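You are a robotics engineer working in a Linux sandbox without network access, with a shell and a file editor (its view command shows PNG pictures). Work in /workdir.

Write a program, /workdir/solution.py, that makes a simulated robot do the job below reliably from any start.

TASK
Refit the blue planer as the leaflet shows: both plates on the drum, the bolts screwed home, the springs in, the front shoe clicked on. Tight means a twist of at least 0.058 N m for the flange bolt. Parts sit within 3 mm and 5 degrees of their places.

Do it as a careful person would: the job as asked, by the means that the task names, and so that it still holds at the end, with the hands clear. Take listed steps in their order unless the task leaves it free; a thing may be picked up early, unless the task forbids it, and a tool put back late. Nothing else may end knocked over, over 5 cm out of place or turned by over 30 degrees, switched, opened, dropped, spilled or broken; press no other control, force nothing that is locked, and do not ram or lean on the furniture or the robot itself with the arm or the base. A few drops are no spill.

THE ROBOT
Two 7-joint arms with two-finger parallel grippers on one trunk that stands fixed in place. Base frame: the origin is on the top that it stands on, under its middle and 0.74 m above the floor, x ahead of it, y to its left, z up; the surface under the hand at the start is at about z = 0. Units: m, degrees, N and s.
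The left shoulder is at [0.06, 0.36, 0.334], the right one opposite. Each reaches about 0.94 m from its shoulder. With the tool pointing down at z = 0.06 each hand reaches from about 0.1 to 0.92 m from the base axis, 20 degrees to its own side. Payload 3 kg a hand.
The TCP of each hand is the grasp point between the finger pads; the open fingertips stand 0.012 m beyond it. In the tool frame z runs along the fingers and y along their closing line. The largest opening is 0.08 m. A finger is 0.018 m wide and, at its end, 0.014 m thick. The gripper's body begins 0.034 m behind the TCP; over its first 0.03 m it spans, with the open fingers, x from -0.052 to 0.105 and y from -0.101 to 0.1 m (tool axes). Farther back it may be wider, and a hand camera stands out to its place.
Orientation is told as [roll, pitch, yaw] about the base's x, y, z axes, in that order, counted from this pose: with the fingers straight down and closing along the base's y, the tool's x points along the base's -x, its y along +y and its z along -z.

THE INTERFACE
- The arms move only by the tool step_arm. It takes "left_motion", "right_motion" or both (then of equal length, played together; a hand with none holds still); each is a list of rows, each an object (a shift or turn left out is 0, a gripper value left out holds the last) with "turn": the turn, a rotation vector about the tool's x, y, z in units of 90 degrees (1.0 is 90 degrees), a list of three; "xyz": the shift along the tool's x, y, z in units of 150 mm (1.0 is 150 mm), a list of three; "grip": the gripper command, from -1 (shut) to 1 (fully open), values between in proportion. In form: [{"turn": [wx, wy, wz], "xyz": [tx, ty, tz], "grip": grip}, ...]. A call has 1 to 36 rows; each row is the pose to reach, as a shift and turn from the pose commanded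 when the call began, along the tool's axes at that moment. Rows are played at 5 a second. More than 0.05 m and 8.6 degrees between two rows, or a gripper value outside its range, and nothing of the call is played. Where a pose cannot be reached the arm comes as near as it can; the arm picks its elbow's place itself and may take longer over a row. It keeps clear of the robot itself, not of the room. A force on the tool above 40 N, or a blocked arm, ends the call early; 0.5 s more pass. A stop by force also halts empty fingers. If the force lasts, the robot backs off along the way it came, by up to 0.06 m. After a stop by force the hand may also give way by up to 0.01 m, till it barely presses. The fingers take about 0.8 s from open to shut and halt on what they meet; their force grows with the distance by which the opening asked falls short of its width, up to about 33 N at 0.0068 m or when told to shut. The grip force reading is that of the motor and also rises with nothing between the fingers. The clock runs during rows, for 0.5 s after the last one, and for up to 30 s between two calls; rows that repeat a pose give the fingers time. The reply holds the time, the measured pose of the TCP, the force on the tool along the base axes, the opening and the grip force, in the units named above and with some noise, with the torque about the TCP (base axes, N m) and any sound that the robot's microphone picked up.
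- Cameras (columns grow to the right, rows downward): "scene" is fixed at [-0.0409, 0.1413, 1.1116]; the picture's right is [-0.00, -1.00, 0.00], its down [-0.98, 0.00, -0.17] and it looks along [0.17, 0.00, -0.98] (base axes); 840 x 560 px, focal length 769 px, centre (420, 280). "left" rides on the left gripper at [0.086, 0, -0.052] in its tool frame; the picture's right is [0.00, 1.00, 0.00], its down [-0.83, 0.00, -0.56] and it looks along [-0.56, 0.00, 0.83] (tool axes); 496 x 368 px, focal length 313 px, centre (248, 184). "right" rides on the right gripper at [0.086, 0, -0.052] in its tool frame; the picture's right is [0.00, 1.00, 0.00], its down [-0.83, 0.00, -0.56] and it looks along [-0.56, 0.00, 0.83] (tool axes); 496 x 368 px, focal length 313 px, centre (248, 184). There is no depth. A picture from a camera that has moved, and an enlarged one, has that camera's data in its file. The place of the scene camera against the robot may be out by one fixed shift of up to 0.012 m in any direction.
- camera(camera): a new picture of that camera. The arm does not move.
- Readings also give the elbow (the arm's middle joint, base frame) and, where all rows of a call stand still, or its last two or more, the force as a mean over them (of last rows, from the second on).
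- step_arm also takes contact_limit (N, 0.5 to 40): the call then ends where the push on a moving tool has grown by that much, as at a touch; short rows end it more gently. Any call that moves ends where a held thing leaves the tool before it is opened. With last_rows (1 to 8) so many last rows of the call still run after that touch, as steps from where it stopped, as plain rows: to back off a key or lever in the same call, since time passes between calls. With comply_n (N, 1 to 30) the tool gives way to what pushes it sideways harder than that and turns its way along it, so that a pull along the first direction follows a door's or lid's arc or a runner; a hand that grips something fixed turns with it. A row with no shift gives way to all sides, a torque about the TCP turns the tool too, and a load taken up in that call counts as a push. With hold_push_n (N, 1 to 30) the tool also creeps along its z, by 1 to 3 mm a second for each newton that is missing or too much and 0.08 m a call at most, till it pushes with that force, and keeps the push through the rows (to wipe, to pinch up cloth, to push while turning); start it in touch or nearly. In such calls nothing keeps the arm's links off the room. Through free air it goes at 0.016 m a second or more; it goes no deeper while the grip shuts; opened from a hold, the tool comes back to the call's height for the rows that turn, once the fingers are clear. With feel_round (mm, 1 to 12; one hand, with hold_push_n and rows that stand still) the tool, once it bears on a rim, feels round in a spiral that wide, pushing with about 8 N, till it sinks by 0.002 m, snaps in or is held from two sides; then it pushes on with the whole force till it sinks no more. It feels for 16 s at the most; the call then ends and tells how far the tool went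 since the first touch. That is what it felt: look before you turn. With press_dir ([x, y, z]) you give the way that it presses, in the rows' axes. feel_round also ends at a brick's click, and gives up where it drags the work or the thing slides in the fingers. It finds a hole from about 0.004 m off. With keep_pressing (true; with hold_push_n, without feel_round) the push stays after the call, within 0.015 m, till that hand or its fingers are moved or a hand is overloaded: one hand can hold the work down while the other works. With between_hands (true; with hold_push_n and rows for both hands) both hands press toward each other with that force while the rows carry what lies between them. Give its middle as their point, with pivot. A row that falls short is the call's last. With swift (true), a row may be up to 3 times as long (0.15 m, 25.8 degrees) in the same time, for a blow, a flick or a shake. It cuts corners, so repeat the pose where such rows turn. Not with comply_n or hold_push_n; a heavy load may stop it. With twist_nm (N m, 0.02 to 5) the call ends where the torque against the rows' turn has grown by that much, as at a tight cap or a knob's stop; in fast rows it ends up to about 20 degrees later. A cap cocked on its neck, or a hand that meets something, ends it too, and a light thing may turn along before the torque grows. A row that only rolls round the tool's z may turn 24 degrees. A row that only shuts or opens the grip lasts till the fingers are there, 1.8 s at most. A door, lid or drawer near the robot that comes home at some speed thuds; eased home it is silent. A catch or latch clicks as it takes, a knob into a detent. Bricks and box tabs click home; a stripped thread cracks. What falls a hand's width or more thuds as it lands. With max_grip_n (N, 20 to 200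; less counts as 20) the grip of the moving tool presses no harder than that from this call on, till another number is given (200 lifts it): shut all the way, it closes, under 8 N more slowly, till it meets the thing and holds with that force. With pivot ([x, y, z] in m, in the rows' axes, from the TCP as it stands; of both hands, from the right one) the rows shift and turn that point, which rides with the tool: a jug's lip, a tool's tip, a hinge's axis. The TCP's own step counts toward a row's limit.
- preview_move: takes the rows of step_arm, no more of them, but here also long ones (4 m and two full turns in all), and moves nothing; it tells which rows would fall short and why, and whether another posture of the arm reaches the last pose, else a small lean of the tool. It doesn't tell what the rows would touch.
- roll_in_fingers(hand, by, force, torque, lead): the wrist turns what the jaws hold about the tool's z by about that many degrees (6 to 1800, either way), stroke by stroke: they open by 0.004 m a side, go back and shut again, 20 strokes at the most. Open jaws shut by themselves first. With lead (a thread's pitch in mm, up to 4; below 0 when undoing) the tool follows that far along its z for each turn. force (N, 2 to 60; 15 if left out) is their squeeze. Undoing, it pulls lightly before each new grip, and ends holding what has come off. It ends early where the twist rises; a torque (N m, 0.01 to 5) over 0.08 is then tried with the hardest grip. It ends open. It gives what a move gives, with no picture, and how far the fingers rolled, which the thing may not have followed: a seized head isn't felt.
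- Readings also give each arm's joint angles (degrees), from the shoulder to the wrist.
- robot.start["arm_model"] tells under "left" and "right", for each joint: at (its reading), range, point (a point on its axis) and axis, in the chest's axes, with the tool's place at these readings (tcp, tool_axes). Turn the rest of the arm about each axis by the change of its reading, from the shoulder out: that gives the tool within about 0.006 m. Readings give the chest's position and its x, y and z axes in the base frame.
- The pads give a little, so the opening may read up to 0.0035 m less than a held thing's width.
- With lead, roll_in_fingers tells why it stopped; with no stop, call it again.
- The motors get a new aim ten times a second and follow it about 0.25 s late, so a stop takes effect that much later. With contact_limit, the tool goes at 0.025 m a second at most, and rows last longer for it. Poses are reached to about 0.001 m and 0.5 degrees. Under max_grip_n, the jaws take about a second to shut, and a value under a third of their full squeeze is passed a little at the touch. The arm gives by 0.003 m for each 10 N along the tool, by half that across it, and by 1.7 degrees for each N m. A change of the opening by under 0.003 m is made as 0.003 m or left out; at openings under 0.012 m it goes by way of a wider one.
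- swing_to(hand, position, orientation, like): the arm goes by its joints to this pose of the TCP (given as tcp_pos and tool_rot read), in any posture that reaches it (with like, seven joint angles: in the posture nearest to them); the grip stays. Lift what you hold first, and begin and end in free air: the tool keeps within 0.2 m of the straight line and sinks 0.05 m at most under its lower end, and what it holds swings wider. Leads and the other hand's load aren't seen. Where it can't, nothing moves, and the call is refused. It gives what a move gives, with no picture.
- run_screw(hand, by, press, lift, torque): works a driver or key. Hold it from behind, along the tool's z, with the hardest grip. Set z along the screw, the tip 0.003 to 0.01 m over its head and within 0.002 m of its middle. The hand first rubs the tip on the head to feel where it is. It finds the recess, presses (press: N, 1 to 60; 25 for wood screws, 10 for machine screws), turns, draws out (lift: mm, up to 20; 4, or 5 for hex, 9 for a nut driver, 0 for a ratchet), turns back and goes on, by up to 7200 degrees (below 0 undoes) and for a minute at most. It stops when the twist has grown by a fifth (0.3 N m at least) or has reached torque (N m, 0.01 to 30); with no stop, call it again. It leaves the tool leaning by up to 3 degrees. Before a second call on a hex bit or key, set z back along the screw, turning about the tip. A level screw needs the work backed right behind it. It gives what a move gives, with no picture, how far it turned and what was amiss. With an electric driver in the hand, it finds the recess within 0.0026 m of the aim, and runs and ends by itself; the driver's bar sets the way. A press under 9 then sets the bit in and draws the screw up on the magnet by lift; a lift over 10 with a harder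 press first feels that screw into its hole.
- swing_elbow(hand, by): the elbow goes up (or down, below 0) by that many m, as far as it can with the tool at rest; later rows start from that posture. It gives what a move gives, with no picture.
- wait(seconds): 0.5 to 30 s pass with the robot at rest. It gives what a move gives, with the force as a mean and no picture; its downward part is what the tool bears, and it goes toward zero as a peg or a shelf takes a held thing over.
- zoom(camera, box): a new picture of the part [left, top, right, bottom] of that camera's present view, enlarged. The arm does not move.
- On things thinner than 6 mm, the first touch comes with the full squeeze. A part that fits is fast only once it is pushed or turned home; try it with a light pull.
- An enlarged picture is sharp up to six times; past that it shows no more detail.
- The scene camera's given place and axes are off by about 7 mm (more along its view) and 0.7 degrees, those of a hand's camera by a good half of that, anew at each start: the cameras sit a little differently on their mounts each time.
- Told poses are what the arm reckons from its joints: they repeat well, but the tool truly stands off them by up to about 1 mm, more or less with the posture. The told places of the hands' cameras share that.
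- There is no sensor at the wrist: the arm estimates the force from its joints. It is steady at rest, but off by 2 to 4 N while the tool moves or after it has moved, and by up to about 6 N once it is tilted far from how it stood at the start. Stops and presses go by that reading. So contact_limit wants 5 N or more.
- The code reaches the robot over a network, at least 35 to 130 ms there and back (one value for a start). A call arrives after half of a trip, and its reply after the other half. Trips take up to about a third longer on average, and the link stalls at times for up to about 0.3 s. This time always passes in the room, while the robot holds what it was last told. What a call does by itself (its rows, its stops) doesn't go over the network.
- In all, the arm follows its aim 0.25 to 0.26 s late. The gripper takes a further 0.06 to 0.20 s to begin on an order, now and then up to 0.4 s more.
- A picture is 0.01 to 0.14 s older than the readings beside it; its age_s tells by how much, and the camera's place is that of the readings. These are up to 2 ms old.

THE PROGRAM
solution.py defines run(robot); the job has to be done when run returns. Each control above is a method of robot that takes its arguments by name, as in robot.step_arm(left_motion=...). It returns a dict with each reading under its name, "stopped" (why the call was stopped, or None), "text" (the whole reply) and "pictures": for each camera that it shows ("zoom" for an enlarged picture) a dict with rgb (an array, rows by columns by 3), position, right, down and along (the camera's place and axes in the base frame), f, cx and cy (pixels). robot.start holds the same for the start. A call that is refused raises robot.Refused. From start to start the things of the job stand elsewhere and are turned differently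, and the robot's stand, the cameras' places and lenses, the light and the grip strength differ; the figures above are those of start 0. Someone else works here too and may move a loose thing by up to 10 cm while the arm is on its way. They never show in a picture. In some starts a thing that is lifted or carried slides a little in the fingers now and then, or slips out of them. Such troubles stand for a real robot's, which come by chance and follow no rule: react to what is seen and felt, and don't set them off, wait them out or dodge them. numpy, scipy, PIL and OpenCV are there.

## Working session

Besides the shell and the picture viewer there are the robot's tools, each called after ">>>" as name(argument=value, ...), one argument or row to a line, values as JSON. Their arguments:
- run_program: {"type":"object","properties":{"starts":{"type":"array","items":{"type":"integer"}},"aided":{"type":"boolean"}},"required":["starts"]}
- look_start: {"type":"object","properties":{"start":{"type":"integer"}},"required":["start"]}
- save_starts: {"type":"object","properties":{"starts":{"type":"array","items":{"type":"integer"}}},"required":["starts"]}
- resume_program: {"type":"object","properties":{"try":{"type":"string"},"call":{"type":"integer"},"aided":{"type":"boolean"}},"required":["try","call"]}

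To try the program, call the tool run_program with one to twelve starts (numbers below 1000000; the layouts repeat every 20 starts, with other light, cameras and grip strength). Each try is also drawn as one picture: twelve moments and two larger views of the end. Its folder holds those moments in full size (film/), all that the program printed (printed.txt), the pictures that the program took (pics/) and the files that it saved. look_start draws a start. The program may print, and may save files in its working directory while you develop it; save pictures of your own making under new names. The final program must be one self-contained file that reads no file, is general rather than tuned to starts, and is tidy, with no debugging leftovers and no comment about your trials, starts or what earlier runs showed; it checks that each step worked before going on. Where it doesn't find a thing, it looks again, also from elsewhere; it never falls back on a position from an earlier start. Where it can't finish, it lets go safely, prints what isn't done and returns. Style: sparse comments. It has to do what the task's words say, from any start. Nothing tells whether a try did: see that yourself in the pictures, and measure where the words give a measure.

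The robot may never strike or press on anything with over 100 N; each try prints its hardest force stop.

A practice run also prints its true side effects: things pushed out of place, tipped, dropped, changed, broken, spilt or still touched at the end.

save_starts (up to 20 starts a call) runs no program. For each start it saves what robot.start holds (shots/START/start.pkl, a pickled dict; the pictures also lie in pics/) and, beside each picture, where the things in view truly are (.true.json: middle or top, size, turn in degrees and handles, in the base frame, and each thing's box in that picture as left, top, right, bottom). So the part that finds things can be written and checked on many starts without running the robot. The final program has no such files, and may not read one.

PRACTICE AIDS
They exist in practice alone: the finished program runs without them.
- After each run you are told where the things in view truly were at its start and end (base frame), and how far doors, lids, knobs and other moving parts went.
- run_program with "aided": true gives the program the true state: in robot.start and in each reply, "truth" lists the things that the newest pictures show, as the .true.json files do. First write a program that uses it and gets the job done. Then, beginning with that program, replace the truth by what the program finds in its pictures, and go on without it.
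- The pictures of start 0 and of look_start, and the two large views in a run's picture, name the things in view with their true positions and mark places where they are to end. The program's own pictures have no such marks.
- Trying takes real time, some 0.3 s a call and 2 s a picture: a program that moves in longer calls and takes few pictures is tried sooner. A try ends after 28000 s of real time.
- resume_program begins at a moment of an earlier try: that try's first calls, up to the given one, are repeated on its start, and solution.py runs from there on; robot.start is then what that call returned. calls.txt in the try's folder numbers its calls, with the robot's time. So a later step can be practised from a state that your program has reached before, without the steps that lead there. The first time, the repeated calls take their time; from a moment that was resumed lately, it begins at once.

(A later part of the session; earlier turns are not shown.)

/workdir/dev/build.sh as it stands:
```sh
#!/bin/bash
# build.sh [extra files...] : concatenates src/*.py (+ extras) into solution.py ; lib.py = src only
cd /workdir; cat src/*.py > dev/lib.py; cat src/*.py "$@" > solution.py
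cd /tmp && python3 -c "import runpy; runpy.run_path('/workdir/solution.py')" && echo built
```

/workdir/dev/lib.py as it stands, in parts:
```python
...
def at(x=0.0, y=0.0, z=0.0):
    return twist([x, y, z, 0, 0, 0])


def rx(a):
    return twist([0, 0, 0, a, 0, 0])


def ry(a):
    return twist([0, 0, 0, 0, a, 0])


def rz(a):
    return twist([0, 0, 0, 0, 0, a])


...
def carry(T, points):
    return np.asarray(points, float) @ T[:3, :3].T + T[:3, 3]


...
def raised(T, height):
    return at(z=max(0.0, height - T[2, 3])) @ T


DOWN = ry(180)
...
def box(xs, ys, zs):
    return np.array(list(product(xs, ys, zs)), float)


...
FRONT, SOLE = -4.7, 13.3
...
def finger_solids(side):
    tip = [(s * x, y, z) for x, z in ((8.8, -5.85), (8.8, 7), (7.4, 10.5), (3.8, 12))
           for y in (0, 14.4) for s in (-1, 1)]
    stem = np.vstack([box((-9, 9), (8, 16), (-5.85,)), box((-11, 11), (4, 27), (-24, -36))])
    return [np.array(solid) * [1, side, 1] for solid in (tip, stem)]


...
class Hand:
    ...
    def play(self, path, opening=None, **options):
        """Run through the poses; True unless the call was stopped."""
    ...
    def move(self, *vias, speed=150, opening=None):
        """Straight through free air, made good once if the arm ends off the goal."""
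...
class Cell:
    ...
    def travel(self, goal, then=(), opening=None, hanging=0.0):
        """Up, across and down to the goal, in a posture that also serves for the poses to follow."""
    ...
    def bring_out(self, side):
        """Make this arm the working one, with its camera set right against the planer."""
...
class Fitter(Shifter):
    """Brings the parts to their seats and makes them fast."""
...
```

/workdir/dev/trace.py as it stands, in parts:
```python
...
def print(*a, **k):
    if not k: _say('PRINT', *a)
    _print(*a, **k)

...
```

```bash
cd /workdir; cat src/09*
```

```text
# ---------------------------------------------------------------- ways to hold the parts

TIP_PROFILE = np.array([(8.8, 3.6), (7.4, 7.1), (3.8, 8.6)])
HOVER, SPREAD, TIGHT = 32, 23.4, 0.1


def leaning(tilt, depth):
    """The tool's pose over a part's top, tilted about the closing line, with the fingers reaching this deep."""
    a = math.radians(abs(tilt))
    return at(z=(TIP_PROFILE @ [math.sin(a), math.cos(a)]).max() - depth) @ ry(tilt) @ DOWN @ at(z=-3.4)


def swerve(tool):
    """How far the tool is from pointing down with its camera toward the robot."""
    return math.degrees(math.acos(min(1.0, -tool[2, 2]))) + 0.06 * abs(heading(-tool[:3, 0]))


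class Hold:
    """The tool's pose on a part as the fingers meet it, and the part's pose and width in the shut hand."""

    def __init__(self, tool, width, cost, skew=np.eye(4), plain=True):
        self.meets, self.held, self.width, self.cost, self.plain = skew @ tool, inv(tool), width, cost, plain
        self.on_hex, self.least = width == BOLT.width, width - 3.5


def top_holds(kind, skews=((0, 0),), asides=(0, 7, -7, 14, -14), shorts=(0, 1, 2.4), yaws=(0,)):
    """Closing fingers turn a bolt onto its flats and right a spring, so these may be met askew."""
    return [Hold(rz(yaw) @ at(x=aside) @ leaning(tilt, kind.depth - short), kind.width,
                 0.5 * abs(tilt) + abs(roll) + 0.3 * abs(spin) + 30 * abs(aside) / kind.radius + 6 * short,
                 rz(spin) @ at(z=-3) @ rx(roll) @ at(z=3), not (aside or short and kind.round))
            for yaw, tilt, (roll, spin), aside, short in product(yaws, range(-40, 41, 10), skews, asides, shorts)]


def side_holds(width, z, most):
    """A round part is pinched at this height near the ends of the fingers, from any side."""
    return [Hold(at(z=z) @ ry(tilt) @ DOWN @ at(z=-7.6), width, 30 + tilt ** 2 / 300) for tilt in span(most, 5)]


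HOLDS = {
    **{kind: top_holds(kind, yaws=(0, 180)) for kind in PLATES},
    BOLT: top_holds(BOLT, [(0, spin) for spin in span(18, 9)], (0,), (0, 1.5)) + side_holds(14, -6.6, 180),
    SPRING: top_holds(SPRING, [(roll, 0) for roll in span(12, 6)], (0, 2, -2), (0, 1.5)) + side_holds(14, -2.8, 120),
    SHOE: top_holds(SHOE) + [Hold(at(33 * np.sign(tilt), 0, -8.3) @ rx(180) @ leaning(tilt, 7), SHOE.width, 30)
                             for tilt in span(50, 5) if tilt]}


def likenesses(thing, on_hex):
    """Turns of a part that make no difference to a hold."""
    if not thing.kind.round or on_hex:
        return turned(np.eye(4), 360, thing.kind.symmetry)
    ends = [np.eye(4)] + [at(z=-SPRING.height) @ rx(180)] * (thing.kind is SPRING)
    return [end @ rz(a + heading((thing.pose @ end)[2] if thing.tilt > 3 else (thing.pose @ end)[0] * [1, -1, 1, 1]))
            for end in ends for a in range(0, 360, 15)]


class Grip:
    """A hold on a given part, which is turned by one of its likenesses."""

    def __init__(self, thing, hold, likeness):
        self.thing, self.kind, self.hold, self.likeness = thing, thing.kind, hold, likeness
        self.tool, self.opening, self.reachable = thing.pose @ likeness @ hold.meets, hold.width, None
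        self.cost = hold.cost + 0.3 * swerve(self.tool) + 50 * abs(self.tool[2, 1])


def grips(thing, plain=False):
    """The ways to take a part, the least awkward first."""
    found = []
    for on_hex in (False, True):
        holds = [hold for hold in HOLDS[thing.kind] if hold.on_hex == on_hex and (hold.plain or not plain)]
        for likeness in likenesses(thing, on_hex) if holds else ():
            rises = (thing.pose @ likeness)[2] @ np.array([hold.meets for hold in holds])
            found += [Grip(thing, holds[i], likeness) for i in np.flatnonzero((rises[:, 2] < -0.55) & (abs(rises[:, 1]) < 0.5))]
    return sorted(found, key=lambda grip: grip.cost)


def pinches(thing, leans=range(-20, 61, 10)):
    """Ways to take a narrow part just as it lies; it may turn between the closing fingers."""
    shape, found = thing.kind.shape, []
    points = carry(thing.pose, np.vstack([shape.points, shape.corners]))
    for yaw in range(0, 360, 6):
        frame = at(*thing.middle) @ rz(yaw)
        x, y, z = carry(inv(frame), points).T
        low, high = z[abs(x) < 8].min(), z[abs(x) < 8].max()
        for short in (1, 3, 8.5, 11) if thing.kind.round and high - low > 16 else (1, 3):
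            beside = y[z > low + short - 1.1]
            for lean in leans if np.ptp(beside) < 33 else ():
                tool = frame @ at(0, (beside.min() + beside.max()) / 2, low + short) @ leaning(lean, 0)
                hold = Hold(inv(thing.pose) @ tool, np.ptp(beside), 4 * np.ptp(y) + 8 * short)
                hold.least = 2
                found.append(Grip(thing, hold, np.eye(4)))
    return found


class Goals:
    """Poses to bring a part to, on its seat or on the bench, and which holds are known to serve for that."""

    def __init__(self, poses, seated=False):
        self.poses, self.seated = np.reshape(poses, (-1, 4, 4)), seated
        self.served, self.stations = {}, {}


def entries(kind, seat):
    """The poses in which a part is let go: plates lean to clear the rear sole, bolts stand on their thread."""
    edge = at(0, -kind.width / 2, -kind.height)
    if kind in PLATES:
        return Goals([seat @ edge @ rx(17) @ inv(edge)], True)
    return Goals(turned_on(at(z=BOLT_TRAVEL * (kind is BOLT)) @ seat, 15 if kind.round else 180), True)


def turned_on(T, step):
    return [T @ rz(a) for a in range(0, 360, step)]


def turning(tool, axis, by, step=15):
    """Poses that turn the tool about an upright line through a point."""
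    count = max(1, math.ceil(abs(by) / step))
    return [at(*axis) @ rz(by * (i + 1) / count) @ at(*-axis) @ tool for i in range(count)]


# ---------------------------------------------------------------- handling the parts

class Porter(Scout):
    """Takes parts up and sets them down."""

    def __init__(self, robot):
        super().__init__(robot)
        self.taken, self.delivered, self.tried = None, False, []

    def roomy(self, ways, tiers=((7, 2.0), (5.5, 1.0), (4, 0.2))):
        """The grips that leave the hand room, the roomiest first, one for each way of turning the tool."""
        seen = set()
        for (spare, need), grip in product(tiers, sorted(ways, key=lambda grip: grip.cost)):
            turn = (grip.thing, *grip.tool[:3, :3].round(1).ravel())
            if turn not in seen and has_room(grip.tool, grip.hold.width + spare, need, self.besides(grip.thing)):
                seen.add(turn)
                grip.opening = grip.hold.width + spare
                yield grip

    def settings(self, thing, hold, goals):
        """Tool poses that bring the held part to one of the goals, each with the poses to follow."""
        screws = hold.on_hex and goals.seated
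        short = at(z={BOLT: 0 if screws else 1.8, SPRING: 3, SHOE: 2}.get(thing.kind, 7))
        tools = goals.poses @ inv(hold.held)
        tools = tools[tools[:, 2, 2] < (-0.55 if goals.seated else -0.25)]
        for tool in sorted(tools, key=lambda T: swerve(rz(-30 * screws) @ T)):
            then = [tool] + (turning(tool, (tool @ hold.held)[:3, 3], -60) if screws else [])
            if (all(has_room(short @ T, hold.width + 4, 0.5, self.besides(thing)) for T in then)
                    and self.can_reach(at(z=HOVER) @ tool, then)):
                yield tool, then

    def serves(self, grip, goals):
        key = grip.hold.held.tobytes()
        if key not in goals.served:
            goals.served[key] = any(self.settings(grip.thing, grip.hold, goals))
        return goals.served[key]

    def within_reach(self, grip):
        if grip.reachable is None:
            grip.reachable = self.can_reach(at(z=HOVER) @ grip.tool, [grip.tool])
        return grip.reachable

    def holds(self, hold):
        return hold.least < self.hand.opening < hold.width + 1.5

    def pick(self, grip):
        hand, thing = self.hand, grip.thing
        before = Thing(thing.kind, thing.pose)
        self.look_again(thing)
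        moved = at(*thing.middle - before.middle) if thing.kind.round else thing.pose @ inv(before.pose)
        tool = moved @ grip.tool
        hand.move(at(z=thing.kind.depth + 8) @ tool, speed=60, opening=grip.opening)
        if hand.feel(tool, 6, 20) and hand.tool[2, 3] - tool[2, 3] > 2:
            raise Trouble(f'the fingers met something on their way to the {thing.kind.name}')
        hand.grip(0)
        if not self.holds(grip.hold):
            raise Trouble(f'the {thing.kind.name} was not gripped')
        self.things.remove(thing)
        self.taken = tool
        hand.move(at(z=HOVER) @ hand.aim, speed=40)

    def in_hand(self, grip, held):
        """The part's pose in the fingers, where it may have slid from the pose last known."""
        hand, kind = self.hand, grip.kind
        if not self.holds(grip.hold):
            raise Trouble(f'the {kind.name} has left the fingers')
        held = held @ inv(grip.likeness)
        view = hand.look(carry(hand.tool @ held, kind.shape.corners), 8)
        return between_fingers(kind, view, held) @ grip.likeness

    def present(self, grip, hold, goals):
        """Bring the held part over one of the goals, and give that."""
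        tool, then = next(self.settings(grip.thing, hold, goals), (None, None))
        if tool is None:
            raise NoWay(f'the {grip.kind.name} cannot be set down')
        hanging = tool[2, 3] - carry(tool @ hold.held, grip.kind.shape.corners)[:, 2].min()
        self.travel(at(z=HOVER + 10 * (grip.kind is SHOE)) @ tool, then, hanging=hanging)
        return tool @ hold.held

    def let_go(self, kind):
        hand, self.taken = self.hand, None
        hand.grip(hand.opening + 5)
        hand.move(hand.aim @ at(z=-HOVER) if kind in PLATES else at(z=HOVER) @ hand.aim, speed=50)

    def set_down(self, grip, goals):
        hand = self.hand
        tool = self.present(grip, grip.hold, goals) @ inv(grip.hold.held)
        hand.move(at(z=10) @ tool, speed=60)
        hand.feel(tool, 5.5, 10)
        self.let_go(grip.kind)

    def insert(self, grip, goals):
        """Set the held part on its seat and let go of it; a bolt that is held by its head is started on its thread."""
        hand, kind, hold = self.hand, grip.kind, grip.hold
        clear, short = {BOLT: (9, 2.5), SPRING: (12, 5), SHOE: (30, 5)}.get(kind, (11, 8))
        for _ in range(4):
            part, self.delivered = self.present(grip, hold, goals), True
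            expected, hold = hold, Hold(inv(self.in_hand(grip, hold.held)), hold.width, 0)
            if gap(hold.held, expected.held)[1] > 6:
                continue
            self.register(Thing(kind, hand.tool @ hold.held))
            tool = part @ inv(hold.held)
            hand.move(at(z=clear) @ tool, speed=60)
            hand.feel(at(z=-2) @ tool, 5.5, 10)
            if hand.tool[2, 3] - tool[2, 3] > short and kind not in PLATES:
                hand.feel_round(3)
            if hand.tool[2, 3] - tool[2, 3] < short:
                if hold.on_hex and swerve(tool) < 15:
                    hand.move(at(z=-1) @ hand.aim)
                    hand.play(turning(hand.aim, part[:3, 3], -60, 7.5))
                return self.let_go(kind)
        raise Trouble(f'the {kind.name} did not go in')

    def bring(self, ways, goals):
        """Carry a part to one of the goals by the first of these grips that will do; False if none does."""
        for grip in islice((g for g in ways if self.serves(g, goals) and self.within_reach(g)), 12):
            if self.approach(grip.tool, [], grip.opening + 14 * grip.kind.round):
                self.pick(grip)
                (self.insert if goals.seated else self.set_down)(grip, goals)
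                return True
        return False

    def approach(self, tool, then, opening):
        """Go to a place just over the tool's pose; False if there is no way to, or it was twice of no use."""
        with suppress(NoWay):
            if sum(np.less(gap(tool, T), (3, 8)).all() for T in self.tried) < 2:
                self.tried.append(tool)
                self.travel(at(z=HOVER) @ tool, [tool, *then], opening)
                return True
        return False

    def recover(self):
        """Put back what is held, draw the hand up and forget where the loose parts were."""
        hand, taken, self.taken = self.hand, self.taken, None
        hand.aim = hand.tool
        if taken is not None:
            with suppress(Trouble, self.robot.Refused):
                if hand.opening > 2:
                    hand.move(at(z=HOVER) @ hand.aim, speed=50)
                    self.travel(at(z=HOVER) @ taken)
                    hand.feel(taken, 6, 20)
                    self.delivered = False
            self.lost_at = np.r_[hand.tool[:2, 3], floors(hand.tool[:3, 3]).max()]
        with suppress(Trouble, self.robot.Refused):
            hand.grip(max(hand.opening, 12) + 4)
            hand.move(at(z=HOVER) @ hand.aim, speed=50)
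        self.forget()
```

```bash
cd /workdir; cat src/10* src/11*
```

```text
# ---------------------------------------------------------------- parts that lie awkwardly

# Tilts at which a part stays on the bench, each with the tilts from which it falls there.
STANDS = {SETTING: {0: (0, 15, -15)}, CLAMP: {0: (0, 15, -15)}, BOLT: {67: (67, 78), 102: (102, 118)},
          SPRING: {0: (0, 16), 90: (90,)}, SHOE: {0: (0,), 56: (56, 78), 180: (180,)}}


def rocking(shoe):
    """The poses of a leaning shoe, high side at +y, as it turns up about the tips of its pegs."""
    T, pegs = shoe.pose @ rz(180 * (shoe.pose[2, 1] < 0)), at(z=-SHOE.height)
    return [T @ pegs @ rx(-a) @ inv(pegs) for a in np.linspace(-4, heading(T[2, 2:0:-1]), 16)]


def on_the_bench(thing, T, spot):
    """The part turned as in T, with its middle over the spot and its foot on the bench."""
    copy = Thing(thing.kind, T, real=thing)
    copy.pose = at(*(spot - copy.middle)[:2], BENCH - copy.corners[:, 2].min()) @ T
    return copy


class Shifter(Porter):
    """Gets a part into a place and a pose from which it can be taken to its seat."""

    def handy(self, ways, goals=None):
        """Whether one of these grips could be taken with ease, and would then serve for the goals."""
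        ways = (grip for grip in ways
                if has_room(at(z=1) @ grip.tool, grip.hold.width + 7, 3.5, self.besides(grip.thing))
                and (goals is None or self.serves(grip, goals)))
        return any(map(self.within_reach, islice(ways, 20)))

    def distances(self, thing, shift=(0, 0, 0)):
        """How far a part would be from each thing round it after this shift."""
        points = carry(thing.pose, thing.kind.shape.points[::2]) + shift
        return np.r_[outside(points, FIXTURES).max(0).min(0),
                     [t.kind.shape.distance(carry(inv(t.pose), points)).min() for t in self.besides(thing)]]

    @lru_cache(2)
    def open_places(self, hand):
        """Places on the bench, first those where the hand can lean the most ways."""
        def ways(spot):
            tools = [at(*spot + 25 * UP) @ rz(yaw) @ ry(lean) @ DOWN for yaw in range(0, 360, 60) for lean in (-28, 45)]
            return sum(has_room(T, 30, 1) and self.can_reach(at(z=HOVER) @ T, [T]) for T in tools)

        spots = box(range(-260, 181, 70), range(-250, 501, 70), (BENCH,))
        spots = [spot for spot in spots[self.on_bench(spots)] if floors(spot, 45).max() == BENCH]
        return sorted(spots, key=lambda spot: -ways(spot))

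    def clearings(self, thing):
        """Open places with room for this part, well apart."""
        taken = []
        for spot in self.open_places(self.hand):
            if all(np.linalg.norm(spot - other) > 110 for other in taken):
                if (np.linalg.norm(self.unseen - spot, axis=1) < 50).any():
                    self.scan(spot)
                if all(np.linalg.norm(spot - t.middle) > thing.kind.radius + t.kind.radius + 25
                       for t in self.besides(thing)):
                    taken.append(spot)
                    yield spot

    def stations(self, thing, spot, goals):
        """The goals at a spot on the bench from which a part can go on to further goals."""
        kind, poses = thing.kind, []
        if tuple(spot) not in goals.stations:
            for (rest, tilts), yaw in product(STANDS[kind].items(), range(0, 360, 30)):
                if self.handy(grips(on_the_bench(thing, rz(yaw) @ ry(rest), spot), True), goals):
                    for tilt in tilts:
                        T = on_the_bench(thing, rz(yaw) @ ry(tilt), spot).pose
                        poses += turned_on(T, 360 if kind in PLATES else 180)
            goals.stations[tuple(spot)] = Goals(poses)
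        return goals.stations[tuple(spot)]

    def lay(self, thing, seat):
        """Set a part down on the open bench so that it takes the fewest further grips to its seat."""
        ways = list(self.roomy(grips(thing)))
        for steps in (1, 2) if any(map(self.within_reach, ways)) else ():
            for spot in islice(self.clearings(thing), 3):
                goals = seat
                for _ in range(steps):
                    goals = self.stations(thing, spot, goals)
                if self.bring(ways, goals):
                    return spot
        return None

    def move_out(self, thing, _):
        """Take a part out of a tight corner as it lies."""
        ways = list(self.roomy(grips(thing) if thing.kind is SHOE else pinches(thing)))
        for spot in islice(self.clearings(thing), 3) if any(map(self.within_reach, ways)) else ():
            if np.linalg.norm((spot - thing.middle)[:2]) > 30:
                poses = [on_the_bench(thing, rz(yaw) @ thing.pose, spot).pose for yaw in range(0, 360, 30)]
                if self.bring(ways, Goals(poses)):
                    return spot
        return None

    def standing(self, shoe, shift):
        """The shoe once shifted and rocked up on the open bench, or None if it has no room there."""
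        T = rocking(shoe)[-1]
        copy = on_the_bench(shoe, at(*T[:3, 3]) @ rz(heading(T[:3, 0])), T[:3, 3] + shift)
        return copy if self.distances(copy)[1:].min() > 3 else None

    def shifts(self, thing):
        """Straight free ways along which a part can slide, the shortest first, and the part at their ends."""
        kind, foot = thing.kind, thing.corners[:, 2].min()
        now = self.distances(thing).clip(None, 2.5) - 0.3
        steps = span(63, 12 if kind is SHOE else 5)
        for shift in sorted(box(steps, steps, (0,)), key=np.linalg.norm)[1:]:
            end = thing.middle + shift
            if (self.on_bench(end[None])[0] and (kind is SHOE or floors(end, -4).max() == floors(end, 4).max())
                    and all((self.distances(thing, share * shift) > now).all() for share in (1, 0.5, 0.25, 0.75))):
                sunk = at(*shift[:2], min(0.0, floors(end).max() - foot)) @ thing.pose
                copy = self.standing(thing, shift) if kind is SHOE else Thing(kind, sunk, real=thing)
                if copy:
                    yield shift, copy

    def presses(self, thing, tools, opening, path):
        """Those tool poses from which the hand has room and reach for a path of shifts."""
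        for need, tool in product((3, 1), sorted(tools, key=swerve)):
            poses = [at(*shift) @ tool for shift in path]
            if (all(has_room(T, opening, need, self.besides(thing)) for T in poses)
                    and self.can_reach(at(z=HOVER) @ poses[0], poses)):
                yield poses

    def drag(self, thing, _):
        """Slide a part under the fingertips, or under one of them, to where it can be gripped."""
        hand, kind = self.hand, thing.kind
        top = np.r_[thing.middle[:2], thing.corners[:, 2].max()]
        tips = [(0, (0, 6, -6, 10, -10)), (76, (45, -45))]
        if kind is SHOE:
            top, opening = (carry(rocking(thing)[1], (0, 29, 0)), 0) if thing.tilt > 20 else (thing.pose[:3, 3], SPREAD)
            tips = [(opening, (0,))]
        tips = [(opening, [poses[0] for poses in self.presses(thing, [
            at(*top) @ rz(yaw) @ at(y=aside) @ leaning(tilt, 0)
            for yaw, aside, tilt in product(range(0, 360, 15), asides, range(-30, 46, 15))], opening, [np.zeros(3)])])
            for opening, asides in tips]
        for shift, copy in islice(self.shifts(thing), 200 * any(tools for _, tools in tips)):
            if self.handy(grips(copy, True) if kind is SHOE else pinches(copy, (-20, 0, 30))):
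                back = 4 * unit(shift)
                for opening, tools in tips:
                    for poses in islice(self.presses(thing, tools, opening, [-back, shift / 2, shift]), 3):
                        if self.approach(poses[0], poses[1:], opening):
                            self.look_again(thing)
                            hand.move(at(z=4) @ poses[0], speed=40)
                            hand.feel(at(z=-3) @ poses[0], 6, 10)
                            way = shift + 0.75 * back
                            if kind is SHOE:
                                hand.wipe(way)
                            else:
                                hand.play(polyline(hand.aim, [at(*T, -1.5) @ hand.aim for T in ((0, 0), way[:2])], 2, 3))
                            return thing.middle + shift
        return None

    def rock(self, shoe, _):
        """Stand a leaning shoe on its pegs: one fingertip leads its high side down till both bear on it."""
        hand, copy = self.hand, self.standing(shoe, np.zeros(3))
        if not copy or not self.handy(grips(copy, True)):
            return None
        turns = rocking(shoe)
        path = [carry(T, (0, 26, 0)) - carry(turns[-1], (0, 26, 0)) for T in turns]
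        tools = [turns[-1] @ rz(yaw) @ leaning(tilt, 0) for yaw, tilt in product((0, 180), range(-30, 31, 10))]
        for poses in islice(self.presses(shoe, tools, SPREAD, path), 3):
            if self.approach(poses[0], poses[-1:], SPREAD):
                self.look_again(shoe)
                hand.move(at(z=3) @ poses[0], speed=40)
                hand.play(poses + poses[-1:])
                hand.feel(at(z=-8) @ hand.aim, 6, 10)
                return copy.middle
        return None

    def shift(self, things, goals):
        """Improve matters for one of the parts, and find it again."""
        for thing in things:
            leans = thing.kind is SHOE and 20 < thing.tilt < 70
            for way in [self.lay] + [self.rock] * leans + [self.move_out] + [self.drag] * (thing.kind is not SHOE or thing.tilt < 70):
                spot = way(thing, goals)
                if spot is not None:
                    self.hand.move(at(z=5) @ self.hand.aim, speed=10)
                    self.hand.move(at(z=HOVER) @ self.hand.aim, speed=50)
                    self.things = self.besides(thing)
                    return self.scan(spot)
        raise NoWay(f'there is no way to grip the {things[0].kind.name}')


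# ---------------------------------------------------------------- the job

# How far a part may be beside and above its seat, and turned: when home, and when only set on it.
HOME = 1.6, 1.5, 3
ROUGHLY = {BOLT: (2.5, 8, 14), SPRING: (2, 4.5, 8), SHOE: (2.5, 5, 5)}


def in_place(thing, seat, beside, above, turn):
    if not thing:
        return False
    kind = thing.kind
    off = thing.middle - carry(seat, kind.middle)
    yaw = (heading(thing.pose[:3, 0]) + kind.symmetry / 2) % kind.symmetry - kind.symmetry / 2
    return np.hypot(*off[:2]) < beside and off[2] < above and thing.tilt < turn and (kind.round or abs(yaw) < turn)


class Fitter(Shifter):
    """Brings the parts to their seats and makes them fast."""

    def fetch(self, kind, seat):
        goals = entries(kind, seat)
        for _ in range(12):
            things = self.seek(kind)
            if self.bring(self.roomy(grip for thing in things for grip in grips(thing)), goals):
                return
            self.shift(things, goals)
        raise NoWay(f'the {kind.name} cannot be got at')

    def screw(self, bolt, seat):
        """Turn a started bolt home, a sixth of a turn at a time; True if it came tight."""
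        hand, top = self.hand, min(bolt.pose[2, 3], seat[2, 3] + BOLT_TRAVEL)

        def tool(yaw, top):
            return at(*seat[:2, 3], max(top, seat[2, 3])) @ rz(yaw) @ leaning(0, BOLT.depth)

        for start in (30, -150):
            stroke = [tool(start - a, 0) for a in (0, 30, 60)]
            if self.can_reach(at(z=HOVER) @ stroke[0], stroke):
                break
        yaw = start - (start + 5 - heading(bolt.pose[:3, 0])) % 60 + 5
        self.travel(tool(yaw, top + 12), stroke, 16)
        if hand.feel(tool(yaw, top), 6, 15) and hand.tool[2, 3] > tool(yaw, top + 2)[2, 3]:
            raise Trouble('the fingers met something on their way to the bolt')
        for _ in range(38):
            by = max(10, yaw - start + 60)
            tight = hand.roll(by, TIGHT)
            if tight:
                break
            yaw, top = yaw - by + 60, top - by / 360
            hand.play(turning(hand.aim, seat[:3, 3], 40, 20) + [tool(yaw, top)] * 2, 16)
        hand.move(at(z=HOVER) @ hand.aim, speed=50)
        return tight

    def click(self, seat):
        """Press the shoe down with the fingertips, a little harder each time; True if it was heard to take."""
        hand = self.hand
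        tools = [seat @ rz(yaw) @ leaning(0, 0) for yaw in (0, 180, 90, -90)]
        if not any(self.can_reach(at(z=HOVER) @ T, [T]) and self.approach(T, [], 12) for T in tools):
            raise NoWay('the shoe cannot be pressed')
        hand.move(at(z=8 - HOVER) @ hand.aim, speed=60)
        hand.feel(at(z=-10) @ hand.aim, 6, 10)
        for _ in range(9):
            if not hand.play([at(z=-1.3) @ hand.aim] * 2) or hand.heard_snap:
                break
        hand.move(at(z=HOVER + 10) @ hand.aim, speed=50)
        return hand.heard_snap

    def attempt(self, kind, seat):
        """Bring a part to its seat unless one is there, make it fast, and see whether it is home."""
        if not self.delivered:
            self.fetch(kind, seat)
        thing = self.inspect(kind, seat)
        if not in_place(thing, seat, *ROUGHLY.get(kind, HOME)):
            print(f'The {kind.name} is not on its seat.')
            self.delivered, self.lost_at = False, seat[:3, 3]
            self.forget()
            self.note(thing)
            return False
        if kind in (BOLT, SHOE):
            fast = self.screw(thing, seat) if kind is BOLT else self.click(seat)
            thing = fast and self.inspect(kind, seat)
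            if not in_place(thing, seat, *HOME):
                raise Trouble(f'the {kind.name} is not home')
        thing.seated = True
        self.things.append(thing)
        return True

    def fit_part(self, kind, seat):
        """True once the part is home. Where one arm finds no way, the other has a go."""
        sides = ['left', 'right'] if kind in (SPRING, SHOE) else ['right', 'left']
        patience, self.delivered, self.tried = 15, False, []
        while patience > 0:
            patience -= 1
            try:
                self.bring_out(sides[0])
                if self.attempt(kind, seat):
                    return True
            except (Trouble, self.robot.Refused) as trouble:
                print(f'Setback: {trouble}.')
                self.recover()
                if isinstance(trouble, NoWay):
                    sides.reverse()
                    patience -= 3
        return False


def run(robot):
    fitter = Fitter(robot)
    for done, (kind, seat) in enumerate(SEATS):
        if not fitter.fit_part(kind, seat):
            print('Not done: ' + ', '.join(kind.name for kind, _ in SEATS[done:]) + '.')
            break
    with suppress(Trouble, robot.Refused):
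        fitter.hand.move(raised(fitter.hand.aim, SWING_HEIGHT))
```

```bash
cd /workdir; cp -r src dev/src_v5; cat dev/trace.py dev/noscrew.py dev/rec.py dev/tr.sh dev/sum.sh; cat dev/snap.py | head -40
```

```text
_CLOCK = [0]
_LOG = open('trace.txt', 'w')
def _say(*a): print('%5.0f' % _CLOCK[0], *a, file=_LOG, flush=True)
_read2 = Hand.read
def _tr_read(self, reply):
    _read2(self, reply); self.force = np.array(reply[self.side + '_ft_force'], float); _CLOCK[0] = reply.get('clock', 0)
    heard = [l for l in reply['text'].split('\n') if 'heard' in l.lower()]
    if reply['stopped'] or heard: _say('   stop:', str(reply['stopped']).replace('the force on the tool ','').replace('changed by as much as was asked','touch').replace('stopped in ','').replace('; the commanded pos','')[:150 if 'limit' in str(reply['stopped']) else 45], heard or '', 'at', self.tool[:3, 3], 'F', self.force, 'o %.1f' % self.opening)
Hand.read = _tr_read
_NAMES = {'setting plate': 'setting', 'clamp plate': 'clamp', 'bolt': 'bolt', 'spring': 'spring', 'front shoe': 'front shoe'}
def _true(cell, thing):
    ts = [t for t in _TRUTH[0] or [] if _NAMES[thing.kind.name] in t['name']]
    if not ts: return ''
    cs = [carry(cell.hand.linkage.base, np.array(t['centre']) * 1000) for t in ts]
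    k = int(np.argmin([np.linalg.norm(c - thing.middle) for c in cs]))
    return 'err %s tilt %d' % ((thing.middle - cs[k]).round(1), ts[k]['tilt'])
def _show(cell, r):
    if isinstance(r, Thing):
        cell.hand.read(cell.robot.wait(seconds=0.5)) if 0 else None
        return '%s@%s yaw %.0f tilt %.0f %s' % (r.kind.name, r.middle.round(1), heading(r.pose[:3, 0]), r.tilt, _true(cell, r))
    if isinstance(r, Kind): return r.name
    if isinstance(r, Grip): return 'grip %s tool %s w %.0f o %.1f' % (_show(cell, r.thing), _show(cell, r.tool), r.hold.width, r.opening)
    if isinstance(r, np.ndarray): return str(untwist(r @ DOWN if r[2, 2] < 0 else r).round(1) if r.shape == (4, 4) else r.round(1))
    if isinstance(r, (tuple, list)): return '(' + ', '.join(_show(cell, x) for x in r[:4]) + ')'
    if isinstance(r, float): return '%.1f' % r
    return str(r)[:40]
def _wrap(cls, name, args=True):
    f = getattr(cls, name, None)
    if f is None: return
    def g(self, *a, **k):
        t0 = _time.process_time(); _WORTH.clear()
        try: r = f(self, *a, **k)
        except Exception as e:
            _say(name, _show(self, a) if args else '', 'RAISED', type(e).__name__, e, _WORTH[-3:]); raise
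        _say(name, _show(self, a) if args else '', '->', _show(self, r), _WORTH[-3:] or '', '[%.0fs]' % (_time.process_time() - t0), 'slid %s' % untwist(r @ inv(a[1])).round(1) if name == 'in_hand' else '')
        _WORTH.clear()
        return r
    setattr(cls, name, g)
_WORTH = []
_best, _pol = best_of, polish
def polish(*a):
    r = _pol(*a)
    if _sys._getframe(1).f_code.co_name != '<genexpr>': _WORTH.append(round(r[1], 2))
    return r
def best_of(*a):
    r = _best(*a); _WORTH.append(round(r[1], 2)); return r
for _n in ('bring_out', 'scan', 'look_again', 'click', 'nudge', 'recover'): _wrap(Fitter, _n)
for _n in ('examine', 'inspect', 'in_hand', 'insert', 'screw', 'drag', 'rock', 'lay', 'move_out', 'set_down', 'scan_planer'): _wrap(Fitter, _n, False)
_wrap(Fitter, 'pick')
_rebase = Hand.rebase
def _tr_rebase(self, T):
    if self.calibrated: _say('   rebase', T[:3, 3])
    _rebase(self, T)
Hand.rebase = _tr_rebase
_look3 = Hand.look
def _tr_look(self, *a, **k):
    cam, zoom = self.robot.camera, self.robot.zoom
    class R:
        def __getattr__(s, n):
            def call(**kw):
                r = getattr(robot, n)(**kw)
                if r.get('truth'): _TRUTH[0] = r['truth']
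                return r
            return call
    robot, self.robot = self.robot, R()
    try: return _look3(self, *a, **k)
    finally: self.robot = robot
Hand.look = _tr_look
_swing = Hand.swing
def _tr_swing(self, q):
    _say('   swing', self.side, q.round()); _swing(self, q)
Hand.swing = _tr_swing
_SNAPS = []
def _snap(cell, tag):
    hands = {s: {k: v for k, v in vars(h).items() if k not in ('robot', 'linkage')} | {'linkage': dict(vars(h.linkage))} for s, h in cell.hands.items()}
    things = [(t.kind.name, t.pose, t.seated) for t in cell.things]
    _SNAPS.append(dict(tag=tag, clock=_CLOCK[0], hands=hands, things=things, parked=set(cell.parked), side=cell.hand and cell.hand.side))
    _pk.dump(_SNAPS, open('snaps.pkl', 'wb'))
def _snapped(name):
    f = getattr(Fitter, name, None)
    if f is None: return
    def g(self, *a, **k):
        if self.hand: self.hand.read(self.robot.wait(seconds=0.5)); _snap(self, name + ' ' + _show(self, a))
        return f(self, *a, **k)
    setattr(Fitter, name, g)
for _n in ('fetch', 'screw'): _snapped(_n)
def _restore(robot, s):
    kinds = {k.name: k for k in (SETTING, CLAMP, BOLT, SPRING, SHOE)}
    init = Hand.__init__
    def fake(self, robot, side):
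        self.heard_snap = False; vars(self).update(s['hands'][side]); self.robot = robot
        self.linkage = Linkage.__new__(Linkage); vars(self.linkage).update(s['hands'][side]['linkage'])
    Hand.__init__ = fake
    c = Fitter(robot); Hand.__init__ = init
    c.parked, c.hand = s['parked'], c.hands[s['side']]
    for n, T, seated in s['things']:
        c.things.append(Thing(kinds[n], T)); c.things[-1].seated = seated
    return c
_print = print
def print(*a, **k):
    if not k: _say('PRINT', *a)
    _print(*a, **k)

def _tr_reaches(self, vias):
    r = self.robot.preview_move(**self.rows(vias))
    ok = self.side + ' hand would fall short' not in r
    if not ok: _say('   preview', len(vias), vias[-1][:3, 3], r['text'][:260].replace('\n', ' '))
    return ok
Hand.reaches = _tr_reaches
_in_place = in_place
def in_place(thing, seat, *limits):
    return _in_place(thing, seat, *(ROUGHLY[BOLT] if thing and thing.kind is BOLT else limits))
def _noscrew(self, bolt, seat):
    self.inspect = lambda *a: (vars(self).pop('inspect'), bolt)[1]
    return True
Fitter.screw = _noscrew


import pickle as _pk, time as _time, sys as _sys
_VIEWS = []
_TRUTH = [None]
_look = Hand.look
def _rec_look(self, *a, **k):
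    v = _look(self, *a, **k)
    f, tags = _sys._getframe(1), []
    while f and len(tags) < 4:
        tags.append(f.f_code.co_name); f = f.f_back
    _VIEWS.append(dict(side=self.side, tool=v.tool, told=v.told, told_mount=self.told_mount, read=self.tool, aim=self.aim, base=self.linkage.base, calibrated=self.calibrated, opening=v.opening, mount=self.mount, tag='<'.join(tags), note=_NOTE[0], q=self.q, truth=_TRUTH[0]))
    _pk.dump(_VIEWS, open('views.pkl', 'wb'))
    return v
_NOTE = [None]
Hand.look = _rec_look
_read = Hand.read
def _rec_read(self, reply):
    _read(self, reply)
    if reply.get('truth'): _TRUTH[0] = reply['truth']
Hand.read = _rec_read
np.set_printoptions(precision=2, suppress=True, linewidth=160)
#!/bin/bash
# tr.sh RUN from to [width]: trace lines between robot times, shortened
awk -v a=$2 -v b=$3 '$1>=a && $1<=b' /workdir/runs/$1/trace.txt | grep -vE "bring_out|rebase|swing" | sed -E 's/ +/ /g; s/\[0s\]//; s/ -> None//; s/\[ /[/g; s/ \]/]/g; s/(left|right) hand/h/' | cut -c1-${4:-170}
#!/bin/bash
# sum.sh NNN [pattern]: short trace of each start of a run
for d in $(ls -d /workdir/runs/$1_start* | sort -V); do echo "== $(basename $d)"; grep -E "${2:-PRINT|RAISED|None  \[|heard|left the tool}" $d/trace.txt | grep -vE "bring_out|insert  ->|scan \(|pick \(.*-> None|look_again.*-> None" | cut -c1-${3:-200}; done
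# snap.py RUNDIR : list snapshots;  snap.py RUNDIR:i RUNDIR:i ... : write dev/state.py for resume
import sys, pickle, base64
def load(d):
    S = pickle.load(open(d + '/snaps.pkl', 'rb'))
    calls = [l.split() for l in open(d + '/calls.txt')]
    for s in S: s['call'] = min((c for c in calls if c[3] == 'wait'), key=lambda c: abs(float(c[1]) - s['clock']))[0]
    return S
if ':' not in sys.argv[1]:
    for i, s in enumerate(load(sys.argv[1])): print(i, 'call', s['call'], s['tag'][:90])
else:
    out = []
    for a in sys.argv[1:]:
        d, i = a.split(':'); s = load(d)[int(i)]; out.append(s); print(d, 'call', s['call'], s['tag'][:60])
    open('/workdir/dev/state.py', 'w').write("""import base64 as _b64
_STATES = _pk.loads(_b64.b64decode(%r))
def _resumed(robot):
    return _restore(robot, min(_STATES, key=lambda s: abs(s['clock'] - robot.start['clock']) + sum(np.abs(h['q'] - robot.start[k + '_joint angles']).sum() for k, h in s['hands'].items())))
""" % base64.b64encode(pickle.dumps(out)))
```

```bash
cd /workdir; cat > dev/x6.py <<'EOF'
def run(robot):
    c = Fitter(robot); c.bring_out('right'); h = c.hand
    spot = at(0, 100, SOLE)
    for yaw, lean, roll in [(0,0,0),(0,8,0),(0,16,0),(0,30,0),(0,45,0),(0,60,0),(0,-8,0),(0,-16,0),(0,-30,0),(0,0,0),(0,0,8),(0,0,16),(0,0,30),(0,0,-16),(0,20,16),(0,0,0)]:
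        R = rz(yaw) @ rx(roll) @ ry(lean) @ DOWN
        sharp = box((-9, 9), (-24, -10, 10, 24), (12,))
        mine = np.vstack([finger_solids(s)[0] + [0, s * 10, 0] for s in (-1, 1)])
        tool = spot @ at(z=-carry(R, sharp)[:, 2].min()) @ R
        try:
            c.travel(at(z=12) @ tool, [tool], 20)
            h.move(at(z=2) @ tool, speed=30)
            out = []
            for dz in (0, -1.5, -3, -4.5):
                ok = h.play([at(z=dz) @ tool] * 4)
                out.append('%.1f/%.1f F%.0f' % (carry(h.tool, sharp)[:, 2].min() - SOLE, carry(h.tool, mine)[:, 2].min() - SOLE, h.force[2]))
                if not ok or h.force[2] > 14: break
            print(lean, roll, 'o %.1f' % h.opening, ' | '.join(out))
            h.move(at(z=14) @ tool, speed=30)
        except Trouble as e:
            print(lean, roll, e)
    h.move(raised(h.aim, 150))
EOF
dev/build.sh dev/rec.py dev/trace.py dev/x6.py
```

```text
built
```

>>> run_program(
  starts=[9],
)

```text
start 9: the program ran to its end; ended at 186 s after 140 calls; force stops 0; side effects: none; picture: runs/050_start9/film.png
truly, at the start (base frame, m): setting plate middle [0.244, 0.1, 0.021], turned -90.0 degrees; drum clamp plate middle [0.244, 0.048, 0.022], turned -90.0 degrees; shoe spring middle [0.225, -0.17, 0.014], turned -83.0 degrees; shoe spring middle [0.263, -0.171, 0.014], turned -90.0 degrees; flange bolt middle [0.231, 0.005, 0.022], turned -90.0 degrees; flange bolt middle [0.261, 0.005, 0.022], turned -90.0 degrees; flange bolt middle [0.246, -0.019, 0.022], turned -90.0 degrees; front shoe middle [0.244, -0.229, 0.025], turned -90.0 degrees; planer leaflet middle [0.594, 0.138, 0.133], turned -91.0 degrees
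truly, at the end (base frame, m): setting plate middle [0.244, 0.1, 0.021], turned -90.0 degrees; drum clamp plate middle [0.244, 0.048, 0.022], turned -90.0 degrees; shoe spring middle [0.225, -0.17, 0.014], turned -83.0 degrees; shoe spring middle [0.263, -0.171, 0.014], turned -90.0 degrees; flange bolt middle [0.231, 0.005, 0.022], turned -90.0 degrees; flange bolt middle [0.261, 0.005, 0.022], turned -90.0 degrees; flange bolt middle [0.246, -0.019, 0.022], turned -90.0 degrees; front shoe middle [0.244, -0.229, 0.025], turned -90.0 degrees; planer leaflet middle [0.594, 0.138, 0.133], turned -91.0 degrees
0 0 o 19.7 0.1/0.1 F1 | 0.1/0.1 F5 | 0.1/0.1 F8 | 0.1/0.1 F12
8 0 o 19.7 -0.0/0.7 F1 | -0.1/0.6 F6 | -0.1/0.6 F8 | -0.1/0.7 F13
16 0 o 19.4 0.0/1.5 F2 | 0.0/1.5 F6 | 0.0/1.5 F9 | 0.0/1.5 F14
30 0 o 19.4 -0.0/2.1 F1 | -0.1/2.0 F4 | -0.1/2.0 F9 | -0.1/2.0 F12
45 0 the right arm finds no way there
60 0 the right arm finds no way there
-8 0 o 19.4 0.0/0.7 F1 | 0.0/0.8 F3 | 0.1/0.8 F8 | 0.1/0.8 F10
-16 0 o 19.7 -0.1/1.3 F2 | -0.1/1.3 F5 | -0.1/1.3 F10 | -0.1/1.3 F12
-30 0 o 19.1 -0.0/2.1 F2 | 0.0/2.1 F5 | 0.1/2.2 F10 | 0.1/2.2 F13
0 0 o 19.4 0.1/0.1 F3 | 0.1/0.1 F7 | 0.1/0.1 F10 | 0.1/0.1 F13
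0 8 o 19.7 0.3/0.3 F2 | 0.1/0.0 F6 | 0.0/-0.0 F9 | 0.0/-0.0 F12
0 16 o 19.4 0.0/-0.1 F4 | -0.0/-0.1 F6 | -0.1/-0.2 F11 | -0.1/-0.2 F13
0 30 o 18.8 0.2/0.0 F1 | 0.1/-0.1 F4 | 0.0/-0.2 F10 | -0.1/-0.2 F13
0 -16 o 18.8 0.0/-0.1 F3 | 0.1/-0.0 F5 | -0.0/-0.1 F9 | -0.1/-0.2 F12
20 16 o 19.4 0.6/2.2 F3 | -0.0/1.6 F5 | -0.1/1.5 F10 | -0.1/1.5 F13
0 0 o 19.7 0.1/0.1 F0 | 0.1/0.1 F3 | 0.2/0.2 F8 | 0.2/0.2 F10
```

```bash
cd /workdir; for s in 0 6 7 10 16; do echo == $s; grep -nE -B6 "^ *[0-9]+ click" runs/049_start$s/trace.txt | grep -E "stop:|click|inspect" | sed -E 's/ +/ /g' | cut -c1-200; done; grep -n "def click" -A16 dev/src_v2/*fit*.py
```

```text
== 0
420- 2581 stop: row 4 (left hand): touche now lies on the row at [ 1.34 -56.27 20.33] F [ 0.6 -1.4 1.6] o 57.5
422- 2591 inspect -> front shoe@[ 0.4 -56.4 -2.5] yaw 0 tilt 0 err [-0.5 0.7 -0.2] tilt 0 [1.47] [1s] 
423- 2598 stop: row 6 (left hand): touche now lies on the row at [ -0.19 -56.77 26.68] F [ 0.9 -0.6 -0.1] o 11.4
424- 2599 stop: row 3 (left hand): touche now lies on the row at [ -0.19 -56.77 26.58] F [ 1. -0.8 -0.3] o 11.4
425- 2607 stop: None ['heard: snap'] at [ -0.48 -58.17 25.48] F [-3. 4.6 19.9] o 12.2
426: 2608 click ([ 0. -56. 13.5 0. 0. 0. ]) -> True [0s] 
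== 6
181- 1054 stop: row 3 (left hand): touche now lies on the row at [ 0.15 -56.09 20.57] F [ 1.1 -1.7 1.2] o 57.4
183- 1065 inspect -> front shoe@[ 0.5 -56. -2.5] yaw -0 tilt 0 err [ 1.4 -0.2 -0.2] tilt 0 [1.52] [1s] 
184- 1072 stop: row 6 (left hand): touche now lies on the row at [ 0.12 -56.22 26.14] F [ 0.4 -1.2 2. ] o 12.3
185- 1074 stop: row 3 (left hand): touche now lies on the row at [ 0.22 -56.32 26.14] F [-0.4 -0.6 1.6] o 12.3
186- 1083 stop: row 2 (left hand): passed its limit at 40 N (the readings are from after the stop)e is now the measured one ['heard: snap'] at [ 0.02 -56.42 24.84] F [ 0.2 -0.2 2.4] o 12.3
187: 1085 click ([ 0. -56. 13.5 0. 0. 0. ]) -> True [0s] 
== 7
201- 1143 stop: row 3 (left hand): touche now lies on the row at [ 0.75 -56.34 19.06] F [-2.1 0.9 0.9] o 57.5
203- 1153 inspect -> front shoe@[ 0.1 -56.3 -2.3] yaw -0 tilt 0 err [-0.8 -0.9 -0.3] tilt 0 [1.48] [1s] 
204- 1160 stop: row 6 (left hand): touche now lies on the row at [ -0.28 -55.83 26.55] F [-0.2 -0.1 1.5] o 12.5
205- 1161 stop: row 3 (left hand): touche now lies on the row at [ -0.18 -55.83 26.55] F [-0.2 0.7 2.3] o 12.5
206- 1169 stop: None ['heard: snap'] at [ -0.58 -56.03 25.45] F [-6.4 7.7 24.5] o 11.8
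207: 1171 click ([ 0. -56. 13.5 0. 0. 0. ]) -> True [0s] 
== 10
98- 475 stop: row 3 (left hand): touche now lies on the row at [ 0.67 -56.2 20.34] F [-0.3 -0.7 0.9] o 57.3
100- 483 inspect -> front shoe@[ -0. -56. -2.3] yaw -0 tilt 0 err [-0.2 -0.7 -0.4] tilt 0 [1.42] [1s] 
101- 488 stop: row 5 (left hand): touche now lies on the row at [ 0.34 -55.29 26.8 ] F [0.6 0.1 1.4] o 12.1
102- 489 stop: row 2 (left hand): touche now lies on the row at [ 0.24 -55.59 26.79] F [ 0.2 -0.3 1.1] o 11.7
103- 496 stop: None ['heard: snap'] at [ 0.24 -55.69 25.39] F [-3.1 6.9 22.4] o 11.7
104: 498 click ([ 0. -56. 13.5 0. 0. 0. ]) -> True [0s] 
== 16
157- 683 stop: row 16 (left hand): touche now lies on the ro at [ -0.03 -56.43 20.45] F [-1.4 -0.5 2.6] o 57.7
158- 685 stop: row 3 (left hand): touche now lies on the row at [ -0.03 -56.33 20.55] F [-1.4 -0.6 2.4] o 57.7
160- 692 inspect -> front shoe@[ 0.3 -56.1 -2.4] yaw -0 tilt 0 err [-0.1 0.8 -0.7] tilt 0 [1.51] [1s] 
161- 698 stop: row 5 (left hand): touche now lies on the row at [ 0.09 -56.37 26.63] F [0.3 2.3 2.9] o 12.3
162- 699 stop: row 3 (left hand): touche now lies on the row at [ 0.09 -56.47 26.63] F [0. 2.3 3.2] o 12.3
163: 709 click ([ 0. -56. 13.5 0. 0. 0. ]) -> False [0s] 
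167- 716 inspect -> front shoe@[ 0.5 -56.1 -2.5] yaw -0 tilt 0 err [ 0.1 0.8 -0.8] tilt 0 [1.51] [1s] 
168- 722 stop: row 6 (left hand): touche now lies on the row at [ 0.59 -56.48 26.46] F [-0.1 1.1 2.2] o 12.3
169- 723 stop: row 3 (left hand): touche now lies on the row at [ 0.29 -56.58 26.46] F [0.3 0.6 2.4] o 12.3
170: 734 click ([ 0. -56. 13.5 0. 0. 0. ]) -> False [0s] 
174- 741 inspect -> front shoe@[ 0.3 -56.2 -2.6] yaw -0 tilt 0 err [-0.1 0.6 -0.9] tilt 0 [1.53] [1s] 
175- 750 stop: row 5 (left hand): touche now lies on the row at [ 0. -55.11 26.55] F [0.9 0. 1.2] o 12.3
176- 751 stop: row 3 (left hand): touche now lies on the row at [ 0.1 -55.51 26.55] F [1.3 0.1 2. ] o 12.3
177- 760 stop: row 2 (left hand): passed its limit at 40 N (the readings are from after the stop)e is now the measured one ['heard: snap'] at [ -0.1 -55.81 25.35] F [1.1 0.3 3.1] o 12.3
178: 762 click ([ 0. -56. 13.5 0. 0. 0. ]) -> True [0s] grep: dev/src_v2/*fit*.py: No such file or directory
```

```bash
cd /workdir; awk '$2>=696 && $2<=712' runs/049_start16/calls.txt | cut -c1-120; cat > solution.py <<'EOF'
import numpy as np
def show(r): print(r['clock'], np.round(np.array(r['left_tcp_pos'])*1000,1), r['left_tool_rot'], r['left_ft_force'], r['left_torque'], r['stopped'], [l for l in r['text'].split('\n') if 'heard' in l])
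def run(robot):
    show(robot.start)
    for i in range(14):
        r = robot.step_arm(left_motion=[{'xyz': [0, 0, 1.3/150]}]*3); show(r)
        if 'snap' in r['text'] or r['stopped']: break
    r = robot.step_arm(left_motion=[{'xyz': [0, 0, -30/150]}]*2)
EOF
```

```text
459 696.2 s step_arm
460 697.8 s step_arm
461 699.1 s step_arm
462 700.0 s step_arm
463 700.9 s step_arm
464 701.9 s step_arm
465 702.8 s step_arm
466 703.8 s step_arm
467 704.7 s step_arm
468 705.7 s step_arm
469 706.6 s step_arm
470 707.6 s step_arm
471 709.3 s step_arm
472 710.5 s step_arm
473 712.0 s step_arm
```

>>> resume_program(
  try="049_start16",
  call=461,
)

```text
start 16: the program ran to its end; ended at 711 s after 11 calls; force stops 0; side effects: none; picture: runs/051_start16/film.png
truly, at the start (base frame, m): setting plate middle [0.244, 0.1, 0.021], turned -90.0 degrees; drum clamp plate middle [0.244, 0.048, 0.022], turned -90.0 degrees; shoe spring middle [0.223, -0.196, 0.014], turned -80.0 degrees; shoe spring middle [0.263, -0.171, 0.014], turned -90.0 degrees; flange bolt middle [0.231, 0.005, 0.022], turned -90.0 degrees; flange bolt middle [0.261, 0.005, 0.022], turned -90.0 degrees; flange bolt middle [0.246, -0.019, 0.022], turned -90.0 degrees; front shoe middle [0.241, -0.286, 0.018], turned 133.0 degrees; planer leaflet middle [0.619, 0.196, 0.133], turned -94.0 degrees; pivot nut middle [0.377, -0.52, 0.049], turned -90.0 degrees
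truly, at the end (base frame, m): pivot nut middle [0.377, -0.52, 0.049], turned -90.0 degrees
699.1 [ 377.3 -196.2  178.3] [-0.1, 0.1, 0.0] [0.0, 2.3, 3.2] [-0.1, -0.1, 0.09] stopped in row 3 (left hand): the force on the tool changed by as much as was asked; the commanded pose now lies on the row's line, as far along as the tool got []
700.2 [ 377.3 -196.2  178.3] [-0.1, 0.1, 0.0] [0.1, 2.5, 5.2] [-0.09, -0.08, 0.09] None []
701.3 [ 377.3 -196.3  178.2] [-0.1, 0.1, 0.0] [-0.8, 3.8, 9.1] [-0.03, -0.08, 0.1] None []
702.5 [ 377.3 -196.3  178.2] [-0.1, 0.1, 0.0] [-1.2, 5.0, 11.1] [-0.05, -0.05, 0.12] None []
703.6 [ 377.3 -196.3  178.1] [-0.1, 0.1, 0.0] [-1.8, 5.6, 13.2] [0.01, -0.04, 0.13] None []
704.8 [ 377.3 -196.3  178.1] [-0.1, 0.1, 0.0] [-2.2, 6.4, 14.7] [0.03, -0.03, 0.13] None []
705.9 [ 377.3 -196.4  178.1] [-0.1, 0.0, 0.0] [-3.1, 8.1, 19.0] [0.07, -0.02, 0.12] None []
707.0 [ 377.4 -196.4  178. ] [0.0, 0.0, 0.0] [-3.5, 9.0, 21.0] [0.08, 0.01, 0.14] None []
708.2 [ 377.4 -196.4  178. ] [0.0, 0.1, 0.0] [-4.2, 9.7, 22.9] [0.11, -0.01, 0.12] None []
709.3 [ 377.4 -196.4  178. ] [0.0, 0.1, 0.0] [-4.5, 10.5, 24.6] [0.14, 0.03, 0.13] None []
710.5 [ 377.1 -196.4  177.2] [-0.1, 0.0, 0.0] [-5.3, 11.7, 27.5] [0.11, 0.02, 0.1] None ['heard: snap']
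```

```bash
cd /workdir; cat > solution.py <<'EOF'
import numpy as np
def show(r): print(r['clock'], np.round(np.array(r['left_tcp_pos'])*1000,1), r['left_ft_force'], r['left_torque'], r['stopped'], [l for l in r['text'].split('\n') if 'heard' in l])
def run(robot):
    r = robot.start
    for i in range(14):
        F = r['left_ft_force']
        r = robot.step_arm(left_motion=[{'xyz': [-0.12*F[0]/150, 0.12*F[1]/150, 1.3/150]}]*3); show(r)
        if 'snap' in r['text'] or r['stopped']: break
    r = robot.step_arm(left_motion=[{'xyz': [0, 0, -30/150]}]*2)
EOF
```

```text
(no output)
```

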